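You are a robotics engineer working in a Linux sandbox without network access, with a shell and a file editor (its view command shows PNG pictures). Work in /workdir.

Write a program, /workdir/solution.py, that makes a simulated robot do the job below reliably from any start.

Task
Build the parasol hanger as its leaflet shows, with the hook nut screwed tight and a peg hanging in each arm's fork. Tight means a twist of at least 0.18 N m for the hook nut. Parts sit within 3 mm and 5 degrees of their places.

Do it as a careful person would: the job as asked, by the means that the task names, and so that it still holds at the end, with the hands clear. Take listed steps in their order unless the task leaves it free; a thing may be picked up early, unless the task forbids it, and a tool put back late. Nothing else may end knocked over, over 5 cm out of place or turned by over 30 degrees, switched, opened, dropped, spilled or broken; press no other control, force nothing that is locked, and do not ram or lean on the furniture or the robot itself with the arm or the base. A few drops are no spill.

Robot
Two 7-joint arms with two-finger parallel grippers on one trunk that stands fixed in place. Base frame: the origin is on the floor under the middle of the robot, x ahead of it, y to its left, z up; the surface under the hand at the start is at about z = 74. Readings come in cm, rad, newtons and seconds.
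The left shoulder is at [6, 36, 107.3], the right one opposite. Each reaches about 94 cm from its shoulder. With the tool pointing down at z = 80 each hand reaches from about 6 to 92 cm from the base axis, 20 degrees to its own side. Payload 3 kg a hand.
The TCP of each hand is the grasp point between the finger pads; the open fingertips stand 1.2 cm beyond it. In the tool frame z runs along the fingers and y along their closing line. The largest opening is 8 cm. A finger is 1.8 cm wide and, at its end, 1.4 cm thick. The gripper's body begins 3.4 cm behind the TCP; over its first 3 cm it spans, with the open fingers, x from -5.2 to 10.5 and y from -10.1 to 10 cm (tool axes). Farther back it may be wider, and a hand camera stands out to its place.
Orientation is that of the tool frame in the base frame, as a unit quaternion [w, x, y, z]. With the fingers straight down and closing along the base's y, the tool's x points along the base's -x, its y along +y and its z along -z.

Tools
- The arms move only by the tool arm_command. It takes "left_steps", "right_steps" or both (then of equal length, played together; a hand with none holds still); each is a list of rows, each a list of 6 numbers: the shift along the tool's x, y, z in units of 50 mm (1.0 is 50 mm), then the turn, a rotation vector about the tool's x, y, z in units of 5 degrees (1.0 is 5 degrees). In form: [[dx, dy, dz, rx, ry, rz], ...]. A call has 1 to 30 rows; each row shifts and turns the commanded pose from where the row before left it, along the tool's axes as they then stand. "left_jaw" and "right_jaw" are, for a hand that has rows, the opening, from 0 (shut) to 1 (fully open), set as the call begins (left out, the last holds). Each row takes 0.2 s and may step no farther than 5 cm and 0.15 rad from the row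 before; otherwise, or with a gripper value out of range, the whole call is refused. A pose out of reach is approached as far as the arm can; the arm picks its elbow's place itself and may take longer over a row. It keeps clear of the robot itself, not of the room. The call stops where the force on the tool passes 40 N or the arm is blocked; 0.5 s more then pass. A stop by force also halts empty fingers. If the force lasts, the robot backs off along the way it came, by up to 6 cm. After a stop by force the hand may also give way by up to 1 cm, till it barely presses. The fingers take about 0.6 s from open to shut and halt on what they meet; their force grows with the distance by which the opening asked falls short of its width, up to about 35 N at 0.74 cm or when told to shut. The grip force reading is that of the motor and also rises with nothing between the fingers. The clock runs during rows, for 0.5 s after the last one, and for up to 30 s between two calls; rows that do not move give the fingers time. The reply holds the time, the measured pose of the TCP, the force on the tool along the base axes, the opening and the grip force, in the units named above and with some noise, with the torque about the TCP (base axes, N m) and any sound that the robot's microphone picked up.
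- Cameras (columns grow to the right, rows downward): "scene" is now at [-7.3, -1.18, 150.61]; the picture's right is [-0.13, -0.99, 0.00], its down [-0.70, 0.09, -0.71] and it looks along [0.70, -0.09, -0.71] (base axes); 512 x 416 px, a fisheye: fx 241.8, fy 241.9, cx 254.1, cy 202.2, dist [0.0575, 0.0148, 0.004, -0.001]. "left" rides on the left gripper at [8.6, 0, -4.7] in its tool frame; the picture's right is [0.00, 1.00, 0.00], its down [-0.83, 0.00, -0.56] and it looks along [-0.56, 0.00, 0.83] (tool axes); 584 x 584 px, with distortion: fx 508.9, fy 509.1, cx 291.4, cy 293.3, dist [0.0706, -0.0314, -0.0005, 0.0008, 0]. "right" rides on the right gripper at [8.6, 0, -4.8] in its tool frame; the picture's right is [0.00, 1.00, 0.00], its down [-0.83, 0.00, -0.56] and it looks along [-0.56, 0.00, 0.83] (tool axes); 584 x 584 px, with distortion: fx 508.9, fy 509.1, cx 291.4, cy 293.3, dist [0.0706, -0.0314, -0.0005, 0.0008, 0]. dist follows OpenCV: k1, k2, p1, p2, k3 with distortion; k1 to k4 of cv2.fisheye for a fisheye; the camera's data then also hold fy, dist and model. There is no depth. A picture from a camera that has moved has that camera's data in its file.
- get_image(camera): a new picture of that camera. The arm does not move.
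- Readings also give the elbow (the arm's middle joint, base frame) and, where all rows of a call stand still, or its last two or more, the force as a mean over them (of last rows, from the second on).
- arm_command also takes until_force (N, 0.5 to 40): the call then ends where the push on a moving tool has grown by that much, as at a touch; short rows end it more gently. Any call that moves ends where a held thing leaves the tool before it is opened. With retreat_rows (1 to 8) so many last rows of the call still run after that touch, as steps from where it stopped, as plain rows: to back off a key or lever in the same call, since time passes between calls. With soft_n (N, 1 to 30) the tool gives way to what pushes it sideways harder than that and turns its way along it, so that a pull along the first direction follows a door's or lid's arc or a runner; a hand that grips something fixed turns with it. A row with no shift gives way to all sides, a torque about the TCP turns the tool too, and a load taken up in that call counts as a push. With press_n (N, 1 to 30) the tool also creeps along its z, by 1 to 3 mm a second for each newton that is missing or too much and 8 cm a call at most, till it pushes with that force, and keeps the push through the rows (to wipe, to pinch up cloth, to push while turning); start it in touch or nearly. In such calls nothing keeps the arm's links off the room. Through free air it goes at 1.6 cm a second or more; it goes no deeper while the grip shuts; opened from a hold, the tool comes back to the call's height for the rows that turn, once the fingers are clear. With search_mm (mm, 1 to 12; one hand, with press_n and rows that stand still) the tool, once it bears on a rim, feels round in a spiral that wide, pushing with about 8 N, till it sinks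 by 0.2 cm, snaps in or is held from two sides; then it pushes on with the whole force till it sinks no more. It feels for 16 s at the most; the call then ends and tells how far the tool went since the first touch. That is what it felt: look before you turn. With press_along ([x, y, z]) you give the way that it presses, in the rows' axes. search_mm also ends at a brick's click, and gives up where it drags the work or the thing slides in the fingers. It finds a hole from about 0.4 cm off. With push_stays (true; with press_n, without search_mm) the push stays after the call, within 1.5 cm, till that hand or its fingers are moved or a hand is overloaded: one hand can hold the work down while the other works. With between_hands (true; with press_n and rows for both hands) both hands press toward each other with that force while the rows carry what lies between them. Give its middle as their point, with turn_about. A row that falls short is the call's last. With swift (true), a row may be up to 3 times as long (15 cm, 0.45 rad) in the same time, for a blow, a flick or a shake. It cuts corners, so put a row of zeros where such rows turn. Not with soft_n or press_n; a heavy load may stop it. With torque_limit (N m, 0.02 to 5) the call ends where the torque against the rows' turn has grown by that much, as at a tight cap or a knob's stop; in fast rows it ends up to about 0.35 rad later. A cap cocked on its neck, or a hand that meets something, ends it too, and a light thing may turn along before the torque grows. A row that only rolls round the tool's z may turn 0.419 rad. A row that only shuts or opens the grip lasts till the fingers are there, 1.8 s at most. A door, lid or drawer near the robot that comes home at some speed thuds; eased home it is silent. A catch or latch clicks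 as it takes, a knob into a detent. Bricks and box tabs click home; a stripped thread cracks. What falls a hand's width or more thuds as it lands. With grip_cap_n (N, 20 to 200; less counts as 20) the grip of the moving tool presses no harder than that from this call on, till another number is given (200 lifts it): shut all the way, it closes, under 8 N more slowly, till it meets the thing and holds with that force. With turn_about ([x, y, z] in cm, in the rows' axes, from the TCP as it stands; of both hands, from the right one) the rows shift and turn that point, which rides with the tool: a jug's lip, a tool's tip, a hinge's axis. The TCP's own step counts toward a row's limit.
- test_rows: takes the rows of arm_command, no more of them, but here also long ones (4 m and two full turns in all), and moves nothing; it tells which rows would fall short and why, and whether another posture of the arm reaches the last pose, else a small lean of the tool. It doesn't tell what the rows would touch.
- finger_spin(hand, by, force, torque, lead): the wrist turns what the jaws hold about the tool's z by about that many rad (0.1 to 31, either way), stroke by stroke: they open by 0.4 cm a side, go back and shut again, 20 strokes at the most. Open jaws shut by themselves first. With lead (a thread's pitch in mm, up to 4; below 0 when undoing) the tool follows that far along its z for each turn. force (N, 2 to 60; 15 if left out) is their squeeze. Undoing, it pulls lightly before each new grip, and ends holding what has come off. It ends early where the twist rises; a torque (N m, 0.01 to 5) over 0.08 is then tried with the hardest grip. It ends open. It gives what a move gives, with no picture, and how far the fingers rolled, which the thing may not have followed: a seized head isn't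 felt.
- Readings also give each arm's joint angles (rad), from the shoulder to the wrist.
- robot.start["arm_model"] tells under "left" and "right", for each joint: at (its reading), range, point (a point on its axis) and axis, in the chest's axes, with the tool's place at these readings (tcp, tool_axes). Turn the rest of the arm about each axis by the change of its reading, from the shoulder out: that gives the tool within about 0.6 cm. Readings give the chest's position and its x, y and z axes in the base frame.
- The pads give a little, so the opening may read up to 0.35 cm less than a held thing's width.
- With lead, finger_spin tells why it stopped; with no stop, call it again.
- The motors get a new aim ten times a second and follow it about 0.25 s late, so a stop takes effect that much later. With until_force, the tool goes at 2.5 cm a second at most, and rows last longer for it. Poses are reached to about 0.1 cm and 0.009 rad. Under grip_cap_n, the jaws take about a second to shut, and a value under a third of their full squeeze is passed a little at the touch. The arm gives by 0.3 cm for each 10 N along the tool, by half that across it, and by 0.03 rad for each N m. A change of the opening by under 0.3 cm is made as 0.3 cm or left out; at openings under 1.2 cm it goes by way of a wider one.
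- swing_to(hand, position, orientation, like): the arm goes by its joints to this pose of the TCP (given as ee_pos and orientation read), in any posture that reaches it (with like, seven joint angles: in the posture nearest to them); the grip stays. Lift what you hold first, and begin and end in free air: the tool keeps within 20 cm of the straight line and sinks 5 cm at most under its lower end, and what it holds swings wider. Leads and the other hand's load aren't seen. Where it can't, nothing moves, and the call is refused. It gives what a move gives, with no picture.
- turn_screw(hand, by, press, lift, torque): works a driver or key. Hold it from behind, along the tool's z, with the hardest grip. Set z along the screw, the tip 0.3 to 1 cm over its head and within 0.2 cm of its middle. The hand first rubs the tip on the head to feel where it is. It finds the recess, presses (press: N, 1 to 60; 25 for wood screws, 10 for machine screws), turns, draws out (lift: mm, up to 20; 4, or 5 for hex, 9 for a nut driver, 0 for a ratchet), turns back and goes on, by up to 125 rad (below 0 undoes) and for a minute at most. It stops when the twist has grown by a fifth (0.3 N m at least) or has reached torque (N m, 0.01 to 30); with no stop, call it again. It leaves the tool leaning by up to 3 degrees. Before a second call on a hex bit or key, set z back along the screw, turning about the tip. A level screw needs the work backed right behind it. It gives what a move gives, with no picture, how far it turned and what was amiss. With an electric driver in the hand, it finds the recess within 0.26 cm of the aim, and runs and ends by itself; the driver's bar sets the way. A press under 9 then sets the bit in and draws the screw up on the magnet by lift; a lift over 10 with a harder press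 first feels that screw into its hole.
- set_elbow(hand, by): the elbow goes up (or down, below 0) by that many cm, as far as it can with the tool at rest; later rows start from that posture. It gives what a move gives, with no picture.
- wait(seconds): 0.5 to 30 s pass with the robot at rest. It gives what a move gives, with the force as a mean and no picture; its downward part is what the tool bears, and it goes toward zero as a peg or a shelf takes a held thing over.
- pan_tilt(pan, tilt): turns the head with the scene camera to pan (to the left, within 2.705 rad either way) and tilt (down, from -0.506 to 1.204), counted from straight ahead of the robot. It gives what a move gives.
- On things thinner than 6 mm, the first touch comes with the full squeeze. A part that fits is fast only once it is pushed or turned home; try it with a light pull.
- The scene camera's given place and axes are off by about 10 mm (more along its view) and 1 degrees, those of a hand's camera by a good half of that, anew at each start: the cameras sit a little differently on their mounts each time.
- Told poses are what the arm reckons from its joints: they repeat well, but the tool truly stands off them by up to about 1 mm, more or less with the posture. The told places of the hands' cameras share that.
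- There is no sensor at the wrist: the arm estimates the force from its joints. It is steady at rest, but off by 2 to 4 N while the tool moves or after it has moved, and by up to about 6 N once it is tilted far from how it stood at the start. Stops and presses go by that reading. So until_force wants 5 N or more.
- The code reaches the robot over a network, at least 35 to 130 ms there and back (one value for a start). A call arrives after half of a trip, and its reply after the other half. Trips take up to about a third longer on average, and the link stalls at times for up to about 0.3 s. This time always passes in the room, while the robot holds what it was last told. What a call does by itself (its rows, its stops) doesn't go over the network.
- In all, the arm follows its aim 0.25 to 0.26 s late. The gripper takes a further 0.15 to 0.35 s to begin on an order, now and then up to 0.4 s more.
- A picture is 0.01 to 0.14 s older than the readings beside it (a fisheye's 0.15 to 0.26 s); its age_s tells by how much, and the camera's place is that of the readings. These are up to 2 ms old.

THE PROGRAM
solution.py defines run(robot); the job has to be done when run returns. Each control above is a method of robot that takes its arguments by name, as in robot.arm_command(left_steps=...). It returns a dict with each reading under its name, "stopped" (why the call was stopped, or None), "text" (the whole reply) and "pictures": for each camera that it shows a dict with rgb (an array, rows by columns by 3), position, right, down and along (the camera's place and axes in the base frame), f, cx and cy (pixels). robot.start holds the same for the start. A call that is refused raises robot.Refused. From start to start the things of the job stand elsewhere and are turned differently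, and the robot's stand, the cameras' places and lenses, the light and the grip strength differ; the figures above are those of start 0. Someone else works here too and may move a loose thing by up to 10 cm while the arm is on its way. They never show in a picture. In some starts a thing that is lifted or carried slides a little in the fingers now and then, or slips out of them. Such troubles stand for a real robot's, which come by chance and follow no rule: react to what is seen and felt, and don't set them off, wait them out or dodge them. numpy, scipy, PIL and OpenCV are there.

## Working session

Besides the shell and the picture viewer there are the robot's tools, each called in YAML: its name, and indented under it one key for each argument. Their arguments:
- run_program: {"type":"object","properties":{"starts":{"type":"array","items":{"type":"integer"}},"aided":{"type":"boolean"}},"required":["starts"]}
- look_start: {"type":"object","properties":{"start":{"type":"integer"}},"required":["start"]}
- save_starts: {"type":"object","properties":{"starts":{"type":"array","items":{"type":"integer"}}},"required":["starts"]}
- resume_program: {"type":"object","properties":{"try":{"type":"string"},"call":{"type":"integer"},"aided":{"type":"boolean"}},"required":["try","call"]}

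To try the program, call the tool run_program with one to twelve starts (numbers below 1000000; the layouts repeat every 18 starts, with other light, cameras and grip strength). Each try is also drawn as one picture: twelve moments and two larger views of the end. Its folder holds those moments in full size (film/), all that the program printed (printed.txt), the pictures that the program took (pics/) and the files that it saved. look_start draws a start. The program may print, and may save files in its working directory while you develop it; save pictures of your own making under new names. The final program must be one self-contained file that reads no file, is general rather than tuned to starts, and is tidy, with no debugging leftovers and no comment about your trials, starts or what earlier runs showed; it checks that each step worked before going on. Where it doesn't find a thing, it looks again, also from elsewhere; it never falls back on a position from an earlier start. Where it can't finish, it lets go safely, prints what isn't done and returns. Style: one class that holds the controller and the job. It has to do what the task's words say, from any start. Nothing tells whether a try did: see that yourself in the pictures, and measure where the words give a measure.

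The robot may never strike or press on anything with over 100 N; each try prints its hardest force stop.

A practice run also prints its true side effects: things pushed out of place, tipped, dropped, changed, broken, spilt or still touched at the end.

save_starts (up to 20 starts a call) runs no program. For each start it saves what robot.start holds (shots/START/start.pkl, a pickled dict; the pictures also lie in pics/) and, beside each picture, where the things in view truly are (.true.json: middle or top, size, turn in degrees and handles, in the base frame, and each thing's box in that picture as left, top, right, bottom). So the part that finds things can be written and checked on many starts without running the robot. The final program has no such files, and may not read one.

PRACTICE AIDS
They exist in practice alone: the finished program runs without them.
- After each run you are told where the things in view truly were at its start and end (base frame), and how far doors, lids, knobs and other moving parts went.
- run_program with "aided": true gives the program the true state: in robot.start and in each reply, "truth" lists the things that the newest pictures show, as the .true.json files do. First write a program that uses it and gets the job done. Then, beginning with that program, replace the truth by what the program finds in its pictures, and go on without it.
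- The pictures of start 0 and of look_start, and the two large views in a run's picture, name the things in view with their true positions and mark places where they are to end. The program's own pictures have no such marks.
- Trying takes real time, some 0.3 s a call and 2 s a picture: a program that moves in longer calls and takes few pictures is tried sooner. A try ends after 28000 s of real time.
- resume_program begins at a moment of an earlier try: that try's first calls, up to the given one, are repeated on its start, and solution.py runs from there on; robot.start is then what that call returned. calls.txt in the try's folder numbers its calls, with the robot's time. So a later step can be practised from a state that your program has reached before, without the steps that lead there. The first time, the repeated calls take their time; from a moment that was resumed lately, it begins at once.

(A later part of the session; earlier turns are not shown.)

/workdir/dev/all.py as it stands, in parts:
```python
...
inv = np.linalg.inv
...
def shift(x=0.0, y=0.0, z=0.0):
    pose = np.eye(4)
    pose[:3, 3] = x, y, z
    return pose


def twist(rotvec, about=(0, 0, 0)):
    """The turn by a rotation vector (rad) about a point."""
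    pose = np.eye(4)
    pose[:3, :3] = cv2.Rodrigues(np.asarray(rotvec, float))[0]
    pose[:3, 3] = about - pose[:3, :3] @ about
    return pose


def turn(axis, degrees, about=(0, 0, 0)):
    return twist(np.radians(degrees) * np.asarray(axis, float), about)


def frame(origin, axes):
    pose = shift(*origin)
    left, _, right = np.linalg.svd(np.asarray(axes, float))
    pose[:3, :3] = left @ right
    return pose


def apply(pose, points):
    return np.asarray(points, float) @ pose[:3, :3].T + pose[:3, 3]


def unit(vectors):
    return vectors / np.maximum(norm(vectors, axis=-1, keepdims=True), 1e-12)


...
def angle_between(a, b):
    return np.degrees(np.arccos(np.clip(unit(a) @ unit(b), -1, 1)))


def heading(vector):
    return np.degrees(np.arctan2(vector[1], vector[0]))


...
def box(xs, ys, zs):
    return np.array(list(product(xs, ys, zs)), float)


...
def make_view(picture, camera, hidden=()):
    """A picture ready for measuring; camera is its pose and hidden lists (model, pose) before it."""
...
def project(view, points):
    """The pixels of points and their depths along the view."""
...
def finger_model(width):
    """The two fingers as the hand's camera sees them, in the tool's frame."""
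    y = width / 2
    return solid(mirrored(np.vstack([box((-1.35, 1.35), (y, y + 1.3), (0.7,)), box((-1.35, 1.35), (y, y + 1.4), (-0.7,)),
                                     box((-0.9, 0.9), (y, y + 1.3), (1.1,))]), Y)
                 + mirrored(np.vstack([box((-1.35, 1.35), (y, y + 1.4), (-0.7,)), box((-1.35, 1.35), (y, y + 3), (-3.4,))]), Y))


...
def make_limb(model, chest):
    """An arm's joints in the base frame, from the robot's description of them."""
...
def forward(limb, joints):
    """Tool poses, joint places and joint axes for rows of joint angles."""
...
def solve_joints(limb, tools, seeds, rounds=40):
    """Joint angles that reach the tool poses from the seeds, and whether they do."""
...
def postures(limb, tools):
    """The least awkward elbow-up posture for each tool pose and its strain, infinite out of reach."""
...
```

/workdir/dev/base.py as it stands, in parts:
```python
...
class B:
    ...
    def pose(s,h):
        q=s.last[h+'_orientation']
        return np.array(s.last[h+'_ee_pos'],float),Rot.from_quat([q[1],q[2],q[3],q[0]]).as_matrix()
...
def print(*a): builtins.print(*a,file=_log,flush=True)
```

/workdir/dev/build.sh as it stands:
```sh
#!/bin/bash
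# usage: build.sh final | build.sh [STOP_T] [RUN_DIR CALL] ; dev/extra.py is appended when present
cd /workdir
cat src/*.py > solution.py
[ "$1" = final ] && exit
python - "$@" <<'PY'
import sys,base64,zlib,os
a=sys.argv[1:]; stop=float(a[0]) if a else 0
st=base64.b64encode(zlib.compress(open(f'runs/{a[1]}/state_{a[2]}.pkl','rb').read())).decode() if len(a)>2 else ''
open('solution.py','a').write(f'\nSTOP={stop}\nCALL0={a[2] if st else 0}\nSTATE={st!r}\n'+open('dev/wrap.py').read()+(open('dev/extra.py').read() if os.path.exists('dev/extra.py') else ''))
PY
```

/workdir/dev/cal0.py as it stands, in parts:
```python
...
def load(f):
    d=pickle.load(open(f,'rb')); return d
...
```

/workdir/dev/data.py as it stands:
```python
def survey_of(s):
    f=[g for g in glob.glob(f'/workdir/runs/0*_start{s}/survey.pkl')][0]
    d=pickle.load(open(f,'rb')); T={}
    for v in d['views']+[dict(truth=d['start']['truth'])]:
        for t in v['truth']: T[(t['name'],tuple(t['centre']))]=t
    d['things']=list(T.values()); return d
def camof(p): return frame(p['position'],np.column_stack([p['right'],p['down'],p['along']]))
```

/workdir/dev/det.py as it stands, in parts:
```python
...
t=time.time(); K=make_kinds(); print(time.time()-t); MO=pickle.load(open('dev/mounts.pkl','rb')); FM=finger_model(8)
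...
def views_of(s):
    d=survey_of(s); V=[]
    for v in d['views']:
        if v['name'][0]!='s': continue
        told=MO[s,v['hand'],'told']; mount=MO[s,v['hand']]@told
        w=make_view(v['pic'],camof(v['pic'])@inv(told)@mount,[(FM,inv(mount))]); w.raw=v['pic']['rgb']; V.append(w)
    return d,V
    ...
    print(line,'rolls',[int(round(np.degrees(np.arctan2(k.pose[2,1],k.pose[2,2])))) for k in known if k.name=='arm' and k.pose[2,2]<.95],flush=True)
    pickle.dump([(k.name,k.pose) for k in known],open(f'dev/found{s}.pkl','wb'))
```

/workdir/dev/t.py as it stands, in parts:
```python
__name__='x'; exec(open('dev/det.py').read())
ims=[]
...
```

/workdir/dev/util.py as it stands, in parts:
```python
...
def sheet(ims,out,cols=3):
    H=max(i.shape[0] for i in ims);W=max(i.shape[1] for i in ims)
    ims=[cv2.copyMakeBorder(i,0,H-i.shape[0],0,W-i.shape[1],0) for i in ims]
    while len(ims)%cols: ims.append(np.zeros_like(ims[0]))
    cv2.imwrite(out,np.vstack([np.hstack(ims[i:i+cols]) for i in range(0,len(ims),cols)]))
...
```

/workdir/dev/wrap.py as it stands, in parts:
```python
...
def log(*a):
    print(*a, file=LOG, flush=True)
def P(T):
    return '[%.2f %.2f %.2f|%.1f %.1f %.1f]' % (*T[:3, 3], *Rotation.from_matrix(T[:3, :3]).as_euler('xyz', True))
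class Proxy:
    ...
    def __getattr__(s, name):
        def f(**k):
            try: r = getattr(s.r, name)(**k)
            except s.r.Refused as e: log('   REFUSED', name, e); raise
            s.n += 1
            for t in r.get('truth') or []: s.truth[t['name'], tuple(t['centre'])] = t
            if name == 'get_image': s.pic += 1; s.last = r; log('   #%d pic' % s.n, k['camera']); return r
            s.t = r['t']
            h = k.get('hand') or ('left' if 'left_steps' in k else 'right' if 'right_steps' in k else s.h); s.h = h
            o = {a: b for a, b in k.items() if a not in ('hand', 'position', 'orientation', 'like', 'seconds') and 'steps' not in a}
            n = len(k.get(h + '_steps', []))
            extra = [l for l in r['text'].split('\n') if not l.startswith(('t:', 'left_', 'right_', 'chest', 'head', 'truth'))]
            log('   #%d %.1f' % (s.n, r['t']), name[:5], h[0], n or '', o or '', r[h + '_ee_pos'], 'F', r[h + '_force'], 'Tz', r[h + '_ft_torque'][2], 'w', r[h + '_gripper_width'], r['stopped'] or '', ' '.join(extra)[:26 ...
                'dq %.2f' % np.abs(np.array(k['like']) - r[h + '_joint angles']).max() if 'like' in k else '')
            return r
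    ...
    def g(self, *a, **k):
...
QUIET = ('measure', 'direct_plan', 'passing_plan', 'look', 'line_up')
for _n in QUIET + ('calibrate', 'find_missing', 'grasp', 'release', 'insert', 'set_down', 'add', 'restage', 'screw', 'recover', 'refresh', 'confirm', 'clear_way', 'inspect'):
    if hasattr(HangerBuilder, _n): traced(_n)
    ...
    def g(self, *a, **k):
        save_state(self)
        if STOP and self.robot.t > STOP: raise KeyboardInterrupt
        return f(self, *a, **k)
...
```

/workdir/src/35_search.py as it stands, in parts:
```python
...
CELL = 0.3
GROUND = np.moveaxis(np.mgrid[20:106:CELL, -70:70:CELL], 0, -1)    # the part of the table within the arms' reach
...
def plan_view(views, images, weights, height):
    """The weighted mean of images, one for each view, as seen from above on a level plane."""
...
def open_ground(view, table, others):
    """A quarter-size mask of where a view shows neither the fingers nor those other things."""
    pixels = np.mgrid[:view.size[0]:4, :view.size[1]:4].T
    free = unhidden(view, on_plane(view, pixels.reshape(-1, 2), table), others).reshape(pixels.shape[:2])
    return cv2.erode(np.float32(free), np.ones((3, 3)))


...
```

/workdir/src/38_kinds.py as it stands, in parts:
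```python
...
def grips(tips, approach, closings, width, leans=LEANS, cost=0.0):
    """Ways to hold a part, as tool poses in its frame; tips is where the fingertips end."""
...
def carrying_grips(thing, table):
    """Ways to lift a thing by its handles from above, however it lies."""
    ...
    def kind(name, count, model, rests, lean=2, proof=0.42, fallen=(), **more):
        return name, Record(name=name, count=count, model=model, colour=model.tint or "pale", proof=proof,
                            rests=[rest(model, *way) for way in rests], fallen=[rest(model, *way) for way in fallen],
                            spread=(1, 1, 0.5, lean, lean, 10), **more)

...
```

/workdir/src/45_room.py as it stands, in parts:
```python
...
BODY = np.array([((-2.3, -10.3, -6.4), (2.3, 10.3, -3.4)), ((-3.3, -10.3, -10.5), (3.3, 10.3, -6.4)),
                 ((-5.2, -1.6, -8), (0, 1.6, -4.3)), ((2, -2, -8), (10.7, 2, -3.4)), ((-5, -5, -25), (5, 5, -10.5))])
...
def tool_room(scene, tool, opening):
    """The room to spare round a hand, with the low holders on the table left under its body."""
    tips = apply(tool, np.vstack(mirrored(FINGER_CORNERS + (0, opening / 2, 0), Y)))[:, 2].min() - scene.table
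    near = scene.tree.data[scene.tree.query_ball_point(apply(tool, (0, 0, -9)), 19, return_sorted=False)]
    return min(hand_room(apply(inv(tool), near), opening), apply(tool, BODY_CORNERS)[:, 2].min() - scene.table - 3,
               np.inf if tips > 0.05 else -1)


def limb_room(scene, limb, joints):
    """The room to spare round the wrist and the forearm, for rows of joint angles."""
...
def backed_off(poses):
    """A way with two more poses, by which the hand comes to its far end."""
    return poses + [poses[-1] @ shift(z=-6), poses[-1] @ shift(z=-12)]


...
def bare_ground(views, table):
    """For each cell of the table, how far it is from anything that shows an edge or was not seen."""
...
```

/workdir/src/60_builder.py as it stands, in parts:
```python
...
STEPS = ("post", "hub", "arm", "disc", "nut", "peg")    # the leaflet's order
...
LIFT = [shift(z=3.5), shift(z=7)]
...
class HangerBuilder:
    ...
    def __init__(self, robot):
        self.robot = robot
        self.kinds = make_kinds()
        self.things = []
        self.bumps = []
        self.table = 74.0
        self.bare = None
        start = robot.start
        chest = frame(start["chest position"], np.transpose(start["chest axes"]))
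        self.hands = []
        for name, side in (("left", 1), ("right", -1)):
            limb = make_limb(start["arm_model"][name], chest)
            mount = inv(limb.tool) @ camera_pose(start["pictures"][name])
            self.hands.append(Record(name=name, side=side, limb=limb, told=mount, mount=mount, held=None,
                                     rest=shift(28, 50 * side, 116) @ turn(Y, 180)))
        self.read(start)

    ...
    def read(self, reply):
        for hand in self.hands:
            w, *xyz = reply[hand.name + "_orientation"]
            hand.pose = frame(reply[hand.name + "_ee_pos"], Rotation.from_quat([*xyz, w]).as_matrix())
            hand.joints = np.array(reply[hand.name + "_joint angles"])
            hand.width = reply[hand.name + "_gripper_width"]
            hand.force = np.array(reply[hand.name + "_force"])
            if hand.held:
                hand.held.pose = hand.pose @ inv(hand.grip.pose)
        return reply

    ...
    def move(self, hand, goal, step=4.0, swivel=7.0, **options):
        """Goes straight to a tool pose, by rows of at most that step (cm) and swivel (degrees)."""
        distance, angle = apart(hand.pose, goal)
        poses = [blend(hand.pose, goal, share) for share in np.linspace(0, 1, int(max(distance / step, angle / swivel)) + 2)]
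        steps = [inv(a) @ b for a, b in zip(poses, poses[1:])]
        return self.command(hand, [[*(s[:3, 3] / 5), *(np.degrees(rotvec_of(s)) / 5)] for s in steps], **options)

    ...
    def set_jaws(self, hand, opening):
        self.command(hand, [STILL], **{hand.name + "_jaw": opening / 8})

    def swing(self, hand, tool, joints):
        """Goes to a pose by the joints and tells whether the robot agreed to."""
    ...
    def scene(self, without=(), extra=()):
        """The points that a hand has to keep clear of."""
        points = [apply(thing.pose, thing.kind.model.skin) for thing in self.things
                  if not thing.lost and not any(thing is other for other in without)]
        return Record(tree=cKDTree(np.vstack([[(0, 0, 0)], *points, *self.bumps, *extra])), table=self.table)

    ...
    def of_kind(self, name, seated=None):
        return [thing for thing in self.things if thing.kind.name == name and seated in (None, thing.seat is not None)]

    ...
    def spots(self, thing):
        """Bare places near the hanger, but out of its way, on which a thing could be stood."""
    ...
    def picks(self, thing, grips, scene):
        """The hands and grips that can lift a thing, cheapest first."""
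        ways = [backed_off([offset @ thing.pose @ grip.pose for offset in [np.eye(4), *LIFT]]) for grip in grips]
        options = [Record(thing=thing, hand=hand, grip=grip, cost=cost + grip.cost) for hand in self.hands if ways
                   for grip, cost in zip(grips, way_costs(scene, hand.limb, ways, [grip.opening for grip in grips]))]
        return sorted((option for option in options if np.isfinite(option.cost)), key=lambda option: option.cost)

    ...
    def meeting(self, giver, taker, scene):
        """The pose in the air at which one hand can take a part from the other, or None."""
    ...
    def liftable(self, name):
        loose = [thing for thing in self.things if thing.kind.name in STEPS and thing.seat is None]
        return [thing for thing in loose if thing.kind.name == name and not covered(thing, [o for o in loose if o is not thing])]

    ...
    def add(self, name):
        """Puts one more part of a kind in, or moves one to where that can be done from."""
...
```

```bash
cd /workdir; cat > dev/plan.py <<'EOF'
"""kinematic dry run of the planner on the surveyed layouts"""
__name__='x'; exec(open('dev/det.py').read())
class Fake:
    class Refused(Exception): pass
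    def __init__(s,start):
        s.start=start; chest=frame(start['chest position'],np.transpose(start['chest axes']))
        s.L={h:make_limb(start['arm_model'][h],chest) for h in('left','right')}; s.q={h:s.L[h].at.copy() for h in s.L}; s.T={h:s.L[h].tool for h in s.L}; s.w={h:8 for h in s.L}; s.short=0
    def reply(s):
        r=dict(stopped=None,text='',t=0)
        for h in s.L:
            *x,w=Rotation.from_matrix(s.T[h][:3,:3]).as_quat()
            r.update({h+'_orientation':[w,*x],h+'_ee_pos':s.T[h][:3,3],h+'_joint angles':s.q[h],h+'_gripper_width':s.w[h],h+'_force':[0,0,0],h+'_ft_torque':[0,0,0]})
        return r
    def wait(s,**k): return s.reply()
    def swing_to(s,hand,position,orientation,like):
        s.T[hand]=frame(position,Rotation.from_quat([*orientation[1:],orientation[0]]).as_matrix()); s.q[hand]=np.array(like); return s.reply()
    def arm_command(s,**k):
        for h in s.L:
            for r in k.get(h+'_steps',[]): s.T[h]=s.T[h]@shift(*(5*np.array(r[:3])))@twist(np.radians(5)*np.array(r[3:]))
            if h+'_steps' in k:
                q,ok=solve_joints(s.L[h],s.T[h][None],s.q[h][None],20); s.q[h]=q[0]; s.short+=not ok[0]
            if h+'_jaw' in k: s.w[h]=8*k[h+'_jaw'] or s.want
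        return s.reply()
class Dry(HangerBuilder):
    def look(s,h): return None
    def measure(s,t,*a,**k): return Record(pose=t.pose,support=1,count=100,covariance=1e-4*np.eye(6))
    def grasp(s,h,t,g,o): s.robot.want=g.width-.1; return super().grasp(h,t,g,o)
    def fetch(s,p):
        s.out.append(f"{p.thing.kind.name[:2]}{p.hand.name[0].upper()}{'>' if p.passing else ''}{p.cost:.0f}"); return super().fetch(p)
    def set_down(s,h): s.out[-1]+='*'; return super().set_down(h)
    def travel(s,h,g,detour=True):
        if not detour: s.out[-1]+='d'
        return super().travel(h,g,detour)
    def screw(s,*a,**k): pass
    def push(s,*a,**k): return True
    def confirm(s,*a,**k): return True
for n in map(int,sys.argv[1:]):
    d,V=views_of(n); t=time.time(); b=Dry(Fake(d['start'])); b.out=['']; b.bare=bare_ground(V,74.)
    b.things=[Record(kind=b.kinds[k],pose=p,seat=None,lost=False) for k,p in pickle.load(open(f'dev/found{n}.pkl','rb'))]
    try:
        for name in STEPS:
            if name=='arm' and hasattr(b,'clear_way'): b.clear_way()
            while b.of_kind(name,False) and len(b.out)<40: b.add(name)
    except RuntimeError as e: b.out.append('FAIL '+str(e)+str([t.pose[:3,3].round() for t in b.of_kind(name,False)]))
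    print(n,' '.join(b.out),f'{time.time()-t:.0f}s short',b.robot.short,flush=True)
EOF
export OMP_NUM_THREADS=1 OPENBLAS_NUM_THREADS=1; timeout 550 python dev/plan.py 0 1 2 3 & timeout 550 python dev/plan.py 14 5 6 7; wait
```

```text
0.5814354419708252
14  poL0 huL1 arL0 arR0 arR0 arL1 arL1 FAIL no arm can be taken[array([ 74., -43.,  74.]), array([66.,  8., 74.]), array([ 56., -19.,  75.])] 8s short 0
0.5914459228515625
0  poL0 huL5 arL0 arL0 arR0 arR1 arL1 arL1 arR1 arL1 FAIL no disc can be taken[array([71., 13., 74.])] 10s short 0
1  poL0 FAIL no hub can be taken[array([82., 17., 74.])] 2s short 0
5  poL0 huL1 arL0 arR0 arL0 arR2* arR1 FAIL no arm can be taken[array([ 45., -33.,  75.]), array([ 72., -13.,  74.]), array([ 60., -19.,  74.]), array([ 49., -10.,  74.])] 15s short 0
2  poL0 huL2 arR0 arL0 arL0 arL1 arR1 arR1 arL>1* arR1 FAIL no arm can be taken[array([78., 15., 75.])] 12s short 0
6  poL0 huL1 arR0 arR0 arL0 arR1 arR1 arR1 FAIL no arm can be taken[array([ 47., -18.,  74.]), array([50., -0., 74.])] 7s short 0
3  poL0 huL>1 arR0 arL1 arR0 arL1 arR2 FAIL no arm can be taken[array([74.,  7., 74.]), array([92., 19., 74.]), array([86., 11., 74.])] 8s short 0
7  poL0 huL1 arR0 arR0 arL1 arR1 FAIL no arm can be taken[array([ 85., -36.,  74.]), array([79., -6., 74.]), array([76., 13., 74.]), array([54., 12., 74.])] 6s short 0
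```

```bash
cd /workdir; cat >> dev/plan.py <<'EOF'
    if os.environ.get('WHY') and 'FAIL' in b.out[-1]:
        for th in b.of_kind(name,False):
            sc=b.scene([th]); print('  ',name,th.pose[:3,3].round(),'head',round(heading(th.pose[:3,0])),'covered',not any(th is x for x in b.liftable(name)),'spots',len(b.spots(th)))
            rows=[]
            for h in b.hands:
                G=th.kind.grips+carrying_grips(th,74.)
                for gi,g in enumerate(G):
                    W=np.array(backed_off([o@th.pose@g.pose for o in [np.eye(4),*LIFT]])); q,c=postures(h.limb,W[:1])
                    if not np.isfinite(c[0]): continue
                    q,ok=solve_joints(h.limb,W,np.tile(q,(5,1)),20)
                    tr=np.array([tool_room(sc,w,g.opening) for w in W]); lr=limb_room(sc,h.limb,q)
                    rows.append((min(tr.min(),lr.min())-5*(not ok.all()),h.name,gi<len(th.kind.grips),round(angle_between(W[0][:3,2],-Z)),round(heading(W[0][:3,0])),tr.round(1),lr.round(1),ok.all()))
            for r in sorted(rows,key=lambda r:-r[0])[:2]: print('      ',*r[1:])
EOF
sed -i 's/^class Fake:/import os\nclass Fake:/' dev/plan.py
export OMP_NUM_THREADS=1 OPENBLAS_NUM_THREADS=1 WHY=1; timeout 550 python dev/plan.py 0 1 2 >/tmp/a & timeout 550 python dev/plan.py 14 6 3 >/tmp/b; wait; cat /tmp/a /tmp/b
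```

```text
0.5864527225494385
0  poL0 huL5 arL0 arL0 arR0 arR1 arL1 arL1 arR1 arL1 FAIL no disc can be taken[array([71., 13., 74.])] 10s short 0
   disc [71. 13. 74.] head 11 covered False spots 32
       left False 36 -78 [-0.8  0.8  0.3  2.8  8.3] [ 0.6  3.7  6.6 12.5 18.4] True
       left False 36 -73 [-0.8  0.9 -0.1  2.4  7.9] [ 0.3  3.4  6.3 12.2 18.1] True
1  poL0 FAIL no hub can be taken[array([82., 17., 74.])] 2s short 0
   hub [82. 17. 74.] head 14 covered False spots 32
       left True 36 -31 [-0.6  1.4  1.   0.9  1.8] [ 0.9  1.2  2.3  6.7 12. ] True
       left False 36 -31 [-0.8  1.4  0.9  0.9  1.7] [ 0.8  1.1  2.1  6.6 11.8] True
2  poL0 huL2 arR0 arL0 arL0 arL1 arR1 arR1 arL>1* arR1 FAIL no arm can be taken[array([78., 15., 75.])] 13s short 0
   arm [78. 15. 75.] head -113 covered False spots 32
       left False 36 -115 [-0.9 -0.9 -0.7  1.4  2.8] [-0.1  2.8  5.4 11.3 17.3] True
       left False 24 -114 [-0.9 -0.9 -0.9  0.3  4.6] [-0.9  1.8  4.9 10.8 16.7] True
0.5843985080718994
14  poL0 huL1 arL0 arR0 arR0 arL1 arL1 FAIL no arm can be taken[array([ 74., -43.,  74.]), array([66.,  8., 74.]), array([ 56., -19.,  75.])] 8s short 0
   arm [ 74. -43.  74.] head 167 covered False spots 33
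       right True 12 -13 [-0.7  0.4  3.8  9.8 19.2] [ 8.4 11.7 13.8 18.5 23.6] True
       right True 1 -13 [-0.9 -0.2  3.3  9.3 21.5] [ 7.   9.5 11.6 16.  20.9] True
   arm [66.  8. 74.] head -177 covered False spots 33
       left False 24 3 [ 0.5  0.3 -0.2  0.2  4.6] [ 5.1  6.2  7.5 12.3 17.8] True
       left False 36 4 [-0.9  0.3  0.  -0.4  2.5] [ 5.8  8.9 12.3 16.3 20. ] True
   arm [ 56. -19.  75.] head -95 covered False spots 33
       right True 12 85 [-0.1  0.2  0.2  3.2  8.8] [ 1.2  4.5  7.9 13.9 19.9] True
       right False 12 85 [-0.2 -0.   1.3  3.   8.5] [ 1.4  4.5  7.7 13.7 19.6] True
6  poL0 huL1 arR0 arR0 arL0 arR1 arR1 arR1 FAIL no arm can be taken[array([ 47., -18.,  74.]), array([50., -0., 74.])] 7s short 0
   arm [ 47. -18.  74.] head 98 covered False spots 34
       right False 1 -82 [-0.1  0.7  0.7  1.7  7.2] [ 5.3  7.   9.2 13.9 19.1] True
       left True 13 -82 [-0.2  3.4  2.6  4.8 10.1] [ 0.2  3.5  6.9 12.8 18.8] True
   arm [50. -0. 74.] head -89 covered False spots 34
       left True 12 92 [-0.9 -0.9 -0.9 -0.9  5.8] [-0.8  2.5  5.9 11.7 17.6] True
       left True 24 92 [-0.9 -0.9 -0.9  1.2  6.6] [-0.7  2.8  6.2 11.9 17.8] True
3  poL0 huL>1 arR0 arL1 arR0 arL1 arR2 FAIL no arm can be taken[array([74.,  7., 74.]), array([92., 19., 74.]), array([86., 11., 74.])] 8s short 0
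   arm [74.  7. 74.] head 172 covered False spots 33
       left True 12 -8 [-0.9 -0.9 -0.9 -0.9  4.5] [ 0.2  3.7  7.2 13.1 18.3] True
       left True 24 -8 [-0.9 -0.9 -0.9 -0.7  4.9] [ 0.6  1.3  3.1  8.8 14.6] True
   arm [92. 19. 74.] head 104 covered False spots 33
   arm [86. 11. 74.] head -74 covered False spots 33
```

```bash
cd /workdir; cat > dev/t.py <<'EOF'
src=open('dev/plan.py').read(); exec(src[:src.index('for n in map')])
for n in map(int,sys.argv[1:]):
    d=survey_of(n); b=Dry(Fake(d['start']))
    b.things=[Record(kind=b.kinds[k],pose=p,seat=None,lost=False) for k,p in pickle.load(open(f'dev/found{n}.pkl','rb'))]
    b.kinds['arm'].handles=[((x,0,1.02),[a],w) for x in (1.8,4,6.5,8.8) for a,w in((Y,.6),(Z,1.96))]
    out=[]
    for th in b.things[2:]:
        sc=b.scene([th]); 
        if b.picks(th,th.kind.grips,sc): continue
        G=carrying_grips(th,74.)
        if b.picks(th,G,sc):
            if th.pose[2,2]>.8: out.append(f'{th.kind.name}:carry')
            continue
        res='NONE'
        for yaw,roll in [(0,10),(15,0),(15,10),(0,18),(30,0),(30,10),(45,0),(45,10),(45,18),(60,10)]:
            GG=[]
            for g in G:
                for a,c in {(yaw,roll),(-yaw,roll),(yaw,-roll),(-yaw,-roll)}:
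                    up=inv(th.pose)[:3,:3]@Z; p=g.pose[:3,3]
                    GG.append(Record(**{**vars(g),'pose':turn(up,a,p)@turn(np.cross(up,g.pose[:3,1]),c,p)@g.pose,'opening':g.opening+1}))
            sc.table=72.5
            pk=b.picks(th,GG,sc)
            if pk: res=f'yaw{yaw} roll{roll} lean{angle_between((th.pose@pk[0].grip.pose)[:3,2],-Z):.0f}'; break
        out.append(f'{th.kind.name}{apply(th.pose,th.kind.model.middle).round()} h{heading(th.pose[:3,0]):.0f} {res}')
    print(n,'foot',b.things[1].pose[:2,3].round(),'leaf',b.things[0].pose[:2,3].round(),out,flush=True)
EOF
export OMP_NUM_THREADS=1 OPENBLAS_NUM_THREADS=1; timeout 550 python dev/t.py 0 1 2 3 4 5 6 7 8 >/tmp/a & timeout 550 python dev/t.py 9 10 11 12 13 14 15 16 17 >/tmp/b; wait; cat /tmp/a /tmp/b
```

```text
0.8936817646026611
0 foot [66. -4.] leaf [87. -4.] []
1 foot [66. 11.] leaf [87. 11.] ['disc:carry', 'hub[82. 17. 75.] h14 NONE']
2 foot [61.  1.] leaf [82.  1.] ['nut[75. -4. 75.] h153 yaw0 roll10 lean15', 'hub[84. 29. 75.] h77 NONE']
3 foot [71. -4.] leaf [92. -4.] ['arm[90. 26. 75.] h104 NONE', 'arm[88.  4. 75.] h-74 yaw15 roll10 lean26', 'disc[85. -1. 75.] h12 yaw0 roll10 lean26']
4 foot [ 71. -14.] leaf [ 92. -14.] ['arm:carry']
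5 foot [61. -4.] leaf [82. -4.] ['nut[77. 15. 78.] h100 yaw0 roll10 lean10']
6 foot [61. -4.] leaf [82. -4.] ['arm:carry']
7 foot [66.  1.] leaf [ 82. -10.] ['arm[ 78. -37.  75.] h-172 yaw0 roll10 lean10', 'arm[79.  1. 75.] h90 yaw60 roll10 lean26', 'arm[69. 13. 75.] h176 yaw0 roll10 lean9', 'disc[84. 23. 74.] h-3 yaw15 roll0 lean36']
8 foot [66.  1.] leaf [87. -1.] ['disc:carry']
0.9507272243499756
9 foot [66.  6.] leaf [85. -1.] ['arm[80.  5. 75.] h-94 yaw60 roll10 lean12', 'disc:carry']
10 foot [61.  6.] leaf [83.  6.] ['arm[82. 31. 75.] h16 yaw60 roll10 lean26']
11 foot [61.  1.] leaf [82.  1.] ['arm[75.  6. 75.] h-65 yaw0 roll10 lean10']
12 foot [61. -9.] leaf [82. -9.] ['arm[ 78. -31.  75.] h82 NONE']
13 foot [71. -9.] leaf [90. -8.] ['arm:carry', 'nut[ 82. -19.  75.] h92 yaw30 roll10 lean37', 'disc[92. 24. 74.] h5 yaw0 roll10 lean26']
14 foot [61. -4.] leaf [82. -4.] ['arm:carry', 'arm:carry', 'disc:carry']
15 foot [61.  6.] leaf [82.  2.] ['nut[73.  7. 75.] h36 yaw0 roll10 lean16']
16 foot [66.  6.] leaf [86.  5.] ['arm:carry', 'arm:carry', 'nut[94. 32. 75.] h5 NONE']
17 foot [66. -4.] leaf [87. -4.] ['arm:carry', 'arm[36. 21. 75.] h172 NONE', 'nut[79. -2. 75.] h28 yaw0 roll10 lean15']
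```

```bash
cd /workdir; cat > dev/t2.py <<'EOF'
__name__='x'; exec(open('dev/det.py').read())
ims=[]
for s in map(int,sys.argv[1:]):
    d,V=views_of(s); W=[open_ground(v,74.,()) for v in V]
    im=np.dstack([plan_view(V,[np.ascontiguousarray(v.rgb[...,c]) for v in V],W,75.)[0] for c in (2,1,0)]).clip(0,255).astype(np.uint8)
    im=cv2.resize(im,None,fx=1.4,fy=1.4)
    for k,p in pickle.load(open(f'dev/found{s}.pkl','rb')):
        q=(apply(p,K[k].model.corners)[:,:2]-GROUND[0,0])/CELL*1.4
        cv2.polylines(im,[cv2.convexHull(np.int32(q[:,::-1]))],True,(0,0,255),1)
    im=np.ascontiguousarray(im[::-1,::-1][:380,70:570]); cv2.putText(im,str(s),(5,25),0,.8,(0,0,0),2); ims.append(im)
sheet(ims,'v/a.png',3)
EOF
python dev/t2.py 1 2 3 7 9 10 12 16 17 >/dev/null
```

```text
(no output)
```

View /workdir/v/a.png

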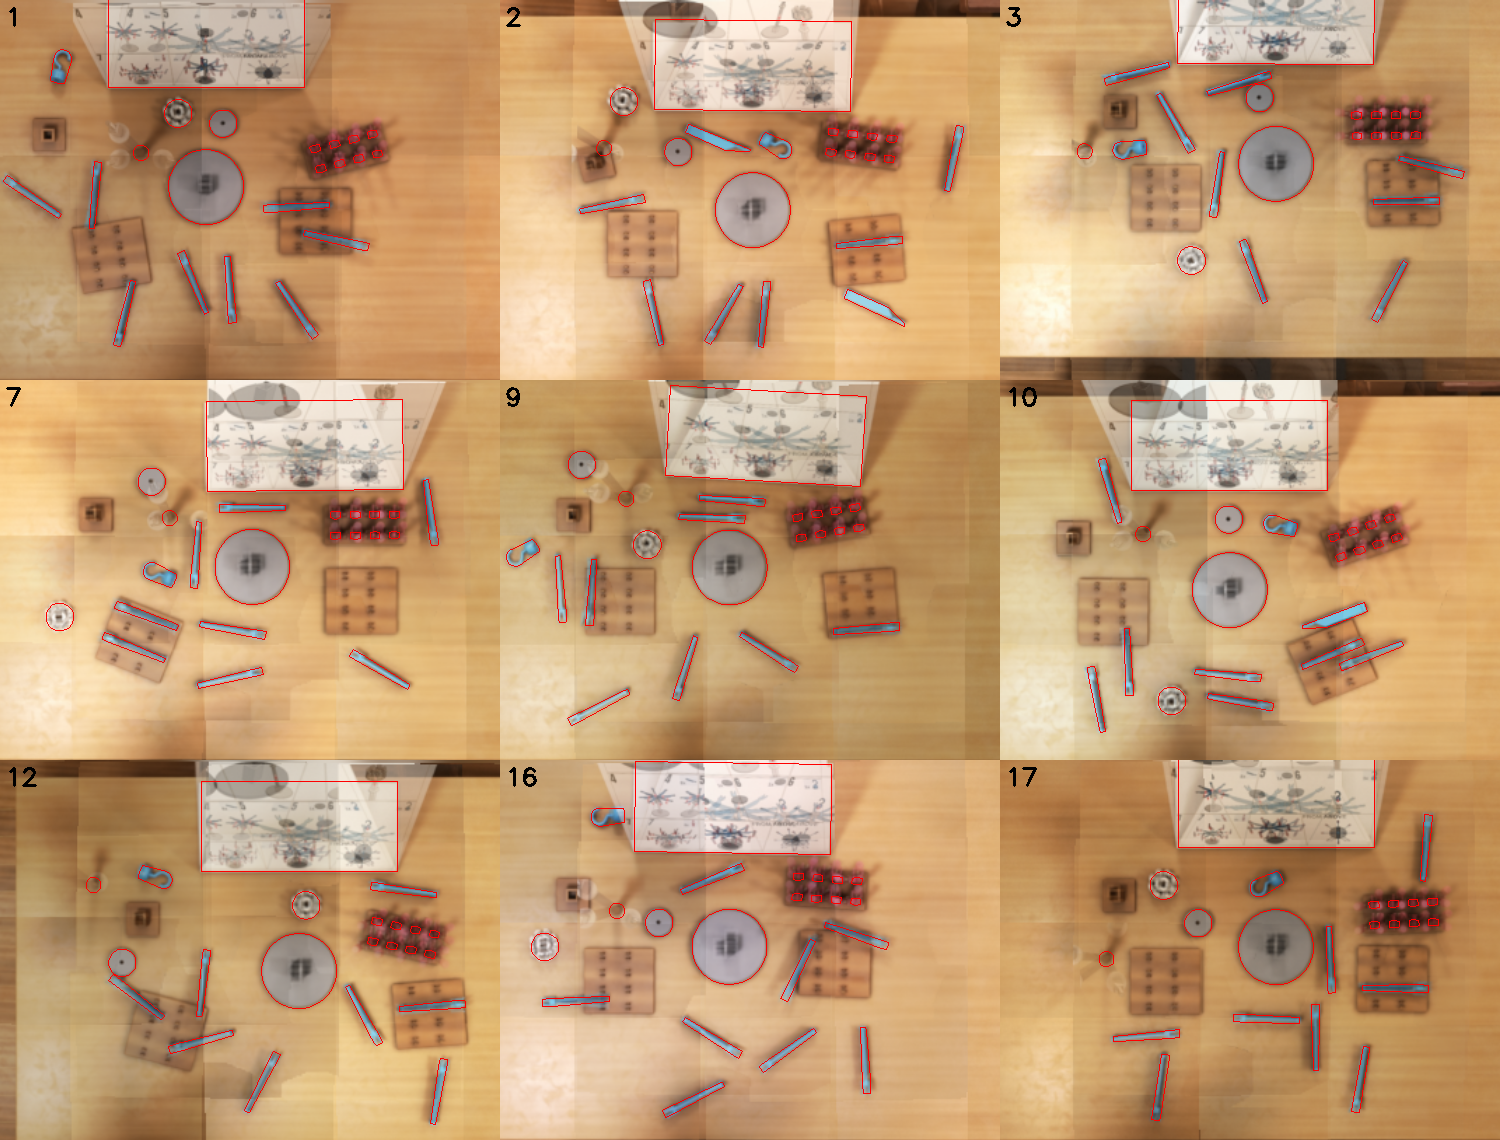

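```bash
cd /workdir; cat > dev/extra.py <<'EOF'
def MAIN(b):
    L,R=b.hands
    def sw(h,T):
        q,c=postures(h.limb,[T]); log('cost',c); return b.swing(h,T,q[0])
    def lookat(eye,at):
        z=unit(np.array(at,float)-eye); best=None
        Ts=[]
        for a in range(0,360,90):
            x=unit(np.cross(z,Z)); Ts.append(frame(eye,np.column_stack([x,np.cross(z,x),z]))@turn(Z,a)@inv(L.mount))
        return Ts[int(postures(L.limb,Ts)[1].argmin())]
    sw(L,L.rest); Q=[]
    sw(L,lookat(np.array([45.,25,128]),(55,-25,120)))
    for yaw in (0,90,180,-90):
        sw(R,shift(62,-22,106)@turn(Z,yaw)@turn(Y,180)); b.look(L); Q.append(R.joints)
    sw(R,shift(62,-22,106)@turn(Y,180)@turn(Y,-25)); b.look(L); Q.append(R.joints)
    sw(R,shift(60,-10,112)@turn(X,70)@turn(Y,180)); b.look(L); Q.append(R.joints)
    pickle.dump((Q,R.limb),open('q.pkl','wb'))
    # hand-over proximity
    nut=Record(kind=b.kinds['nut'],pose=shift(60,0,75.5)@turn(X,90),lost=False,seat=None); sc=b.scene()
    for g in sorted(carrying_grips(nut,74.),key=lambda g:g.cost):
        if g.width<2: continue
        M=b.meeting(Record(hand=L,grip=g),Record(hand=R,grip=b.kinds['nut'].grips[0]),sc)
        if M is not None: break
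    M=shift(z=108-M[2,3])@M; log(P(M),P(g.pose))
    sw(R,R.rest); b.set_jaws(L,3); b.set_jaws(R,2.7); sw(L,M@g.pose); T=M@b.kinds['nut'].grips[0].pose
    log(sw(R,T@shift(z=-12)),sw(R,T@shift(z=-7))); b.look(R); b.move(R,T,1); log(P(T),P(R.pose)); b.robot.get_image(camera='scene'); b.look(R); b.move(R,T@shift(z=-7),1)
EOF
dev/build.sh 0
```

```text
(no output)
```

run_program:
  starts: [14]
  aided: true

```text
start 14: the program ran to its end; ended at 50 s after 33 calls; force stops 0; side effects: none; picture: runs/011_start14/film.png
truly, at the start (base frame, cm): parasol post middle [70.4, 7.7, 83.1], turned 153.0 degrees; parasol hub middle [46.0, 1.3, 75.2], turned -1.0 degrees; locking disc middle [73.9, -4.6, 74.4], turned -9.0 degrees; parasol arm middle [39.6, 28.4, 75.1], turned 29.0 degrees; hanging peg middle [69.5, -20.3, 78.6], turned -108.0 degrees; parasol arm middle [33.3, 7.1, 75.1], turned -144.0 degrees; hanging peg middle [68.1, -24.2, 78.6], turned -108.0 degrees; parasol arm middle [49.4, 29.0, 75.8], turned -86.0 degrees; hanging peg middle [66.8, -28.2, 78.6], turned -108.0 degrees; parasol arm middle [58.9, 8.0, 75.1], turned -177.0 degrees; hanging peg middle [65.5, -32.2, 78.6], turned -108.0 degrees; parasol arm middle [35.1, -8.6, 75.1], turned 170.0 degrees; hanging peg middle [73.6, -21.6, 78.6], turned -108.0 degrees; parasol arm middle [38.4, -23.6, 75.1], turned 119.0 degrees; hanging peg middle [72.3, -25.6, 78.6], turned -108.0 degrees; parasol arm middle [55.1, -25.7, 75.9], turned -95.0 degrees
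truly, at the end (base frame, cm): parasol post middle [70.4, 7.7, 83.1], turned 153.0 degrees; parasol hub middle [46.0, 1.3, 75.2], turned -1.0 degrees; locking disc middle [73.9, -4.6, 74.4], turned -9.0 degrees; parasol arm middle [39.6, 28.4, 75.1], turned 29.0 degrees; parasol arm middle [33.3, 7.1, 75.1], turned -144.0 degrees; parasol arm middle [49.4, 29.0, 75.8], turned -86.0 degrees; hanging peg middle [66.8, -28.2, 78.6], turned -108.0 degrees; parasol arm middle [58.9, 8.0, 75.1], turned -177.0 degrees; hanging peg middle [65.5, -32.2, 78.6], turned -108.0 degrees; parasol arm middle [35.1, -8.6, 75.1], turned 170.0 degrees; parasol arm middle [38.4, -23.6, 75.1], turned 119.0 degrees; parasol arm middle [55.1, -25.7, 75.9], turned -95.0 degrees; hanging peg middle [71.0, -29.6, 78.6], turned -108.0 degrees; parasol arm middle [67.0, -41.7, 75.1], turned 167.0 degrees; hanging peg middle [69.6, -33.6, 78.6], turned -108.0 degrees; hook nut middle [69.6, 16.9, 75.1], turned 10.0 degrees
solution.py:1298: UserWarning: Gimbal lock detected. Setting third angle to zero since it is not possible to uniquely determine all angles.
  b = HangerBuilder(Proxy(robot)); b.robot.h = 'left'; MAIN(b)
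```

```bash
cd /workdir; tail -22 runs/011_start14/log.txt | cut -c1-220; cat >> dev/util.py <<'EOF'
def dump_of(run):
    return pickle.load(open(f'/workdir/runs/{run}/dump.pkl','rb'))
def view_from(d):
    p=dict(d['pic']); p['rgb']=cv2.imdecode(p['rgb'],1)
    v=make_view(p,d['tool']@d['mount'],[(finger_model(d['width']),inv(d['mount']))]); v.raw=p['rgb']; v.tool=d['tool']; return v
EOF
cat > dev/t.py <<'EOF'
exec(open('dev/util.py').read())
D=dump_of('011_start14'); Q,limb=pickle.load(open('runs/011_start14/q.pkl','rb')) if 0 else (None,None)
import types
Q,limb=pickle.load(open('runs/011_start14/q.pkl','rb'))
ims=[]
for d,q in zip(D['views'],Q):
    v=view_from(d); im=np.ascontiguousarray(v.raw[...,::-1]); T,pts,ax=(a[0] for a in forward(limb,q))
    for lim in BODY:
        c=box(*lim.T); px=project(v,apply(T,c))[0]
        for i,j in combinations(range(8),2):
            if (c[i]!=c[j]).sum()==1: cv2.line(im,tuple(np.int32(px[i])),tuple(np.int32(px[j])),(0,0,255),1,cv2.LINE_AA)
    w,e=pts[5],pts[3]
    for c,col in [(w+7*ax[5],(0,255,0)),(w-7*ax[5],(255,0,0)),(w,(0,200,200)),(w+.4*(e-w),(0,200,200)),(w+.8*(e-w),(0,200,200))]:
        p,z=project(v,c[None]); cv2.circle(im,tuple(np.int32(p[0])),int(509*6/z[0]),col,1,cv2.LINE_AA)
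    ims.append(im if v.camera[2,1]<0 else im[::-1,::-1])
sheet(ims,'v/a.png',3)
EOF
python dev/t.py
```

```text
cost [0.07983483]
   #21 36.5 swing r   [27.93, -50.02, 116.0] F [1.1, 0.9, -0.8] Tz 0.06 w 8.0   dq 0.00
   #22 37.9 arm_c l 1 {'left_jaw': 0.375} [46.83, 15.93, 131.09] F [-0.6, 0.0, 2.2] Tz 0.22 w 2.98  left joints allow a turn about the tool's z of: [3.491, -3.491] 
   #23 39.2 arm_c r 1 {'right_jaw': 0.3375} [28.0, -49.99, 115.99] F [1.2, 0.7, -0.9] Tz 0.07 w 2.7  right joints allow a turn about the tool's z of: [3.84, -4.189] 
cost [0.1531243]
   #24 41.1 swing l   [52.01, -10.02, 108.73] F [-1.5, 1.5, 2.9] Tz 0.24 w 2.98   dq 0.12
cost [0.09541864]
   #25 43.0 swing r   [52.04, -22.14, 120.72] F [-1.7, -0.7, 0.1] Tz -0.28 w 2.7   dq 0.00
cost [0.10367095]
   #26 43.9 swing r   [51.97, -18.72, 117.22] F [-0.9, 2.3, -0.3] Tz -0.16 w 2.7   dq 0.00
True True
   #27 45.0 wait r   [51.97, -18.72, 117.2] F [-0.5, 1.8, -0.2] Tz -0.11 w 2.7   
   #28 pic right
 = look right -> namespace(rgb=array([[[222.121   , 172.82332 , 113 0.0s
   #29 47.1 arm_c r 7  [51.98, -13.83, 112.31] F [-0.7, -0.3, -1.0] Tz -0.08 w 2.7  right joints allow a turn about the tool's z of: [2.269, -3.491] 
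[52.00 -13.77 112.25|135.1 0.0 180.0] [51.98 -13.83 112.31|135.0 0.0 180.0]
   #30 pic scene
   #31 48.3 wait r   [51.98, -13.84, 112.35] F [-0.7, -0.3, -1.2] Tz -0.09 w 2.7   
   #32 pic right
 = look right -> namespace(rgb=array([[[205.46806 , 157.14322 , 109 0.1s
   #33 50.4 arm_c r 7  [52.03, -18.69, 117.32] F [-0.4, 0.7, -0.9] Tz -0.2 w 2.7  right joints allow a turn about the tool's z of: [2.269, -3.491] 
END real 38 cpu 2
```

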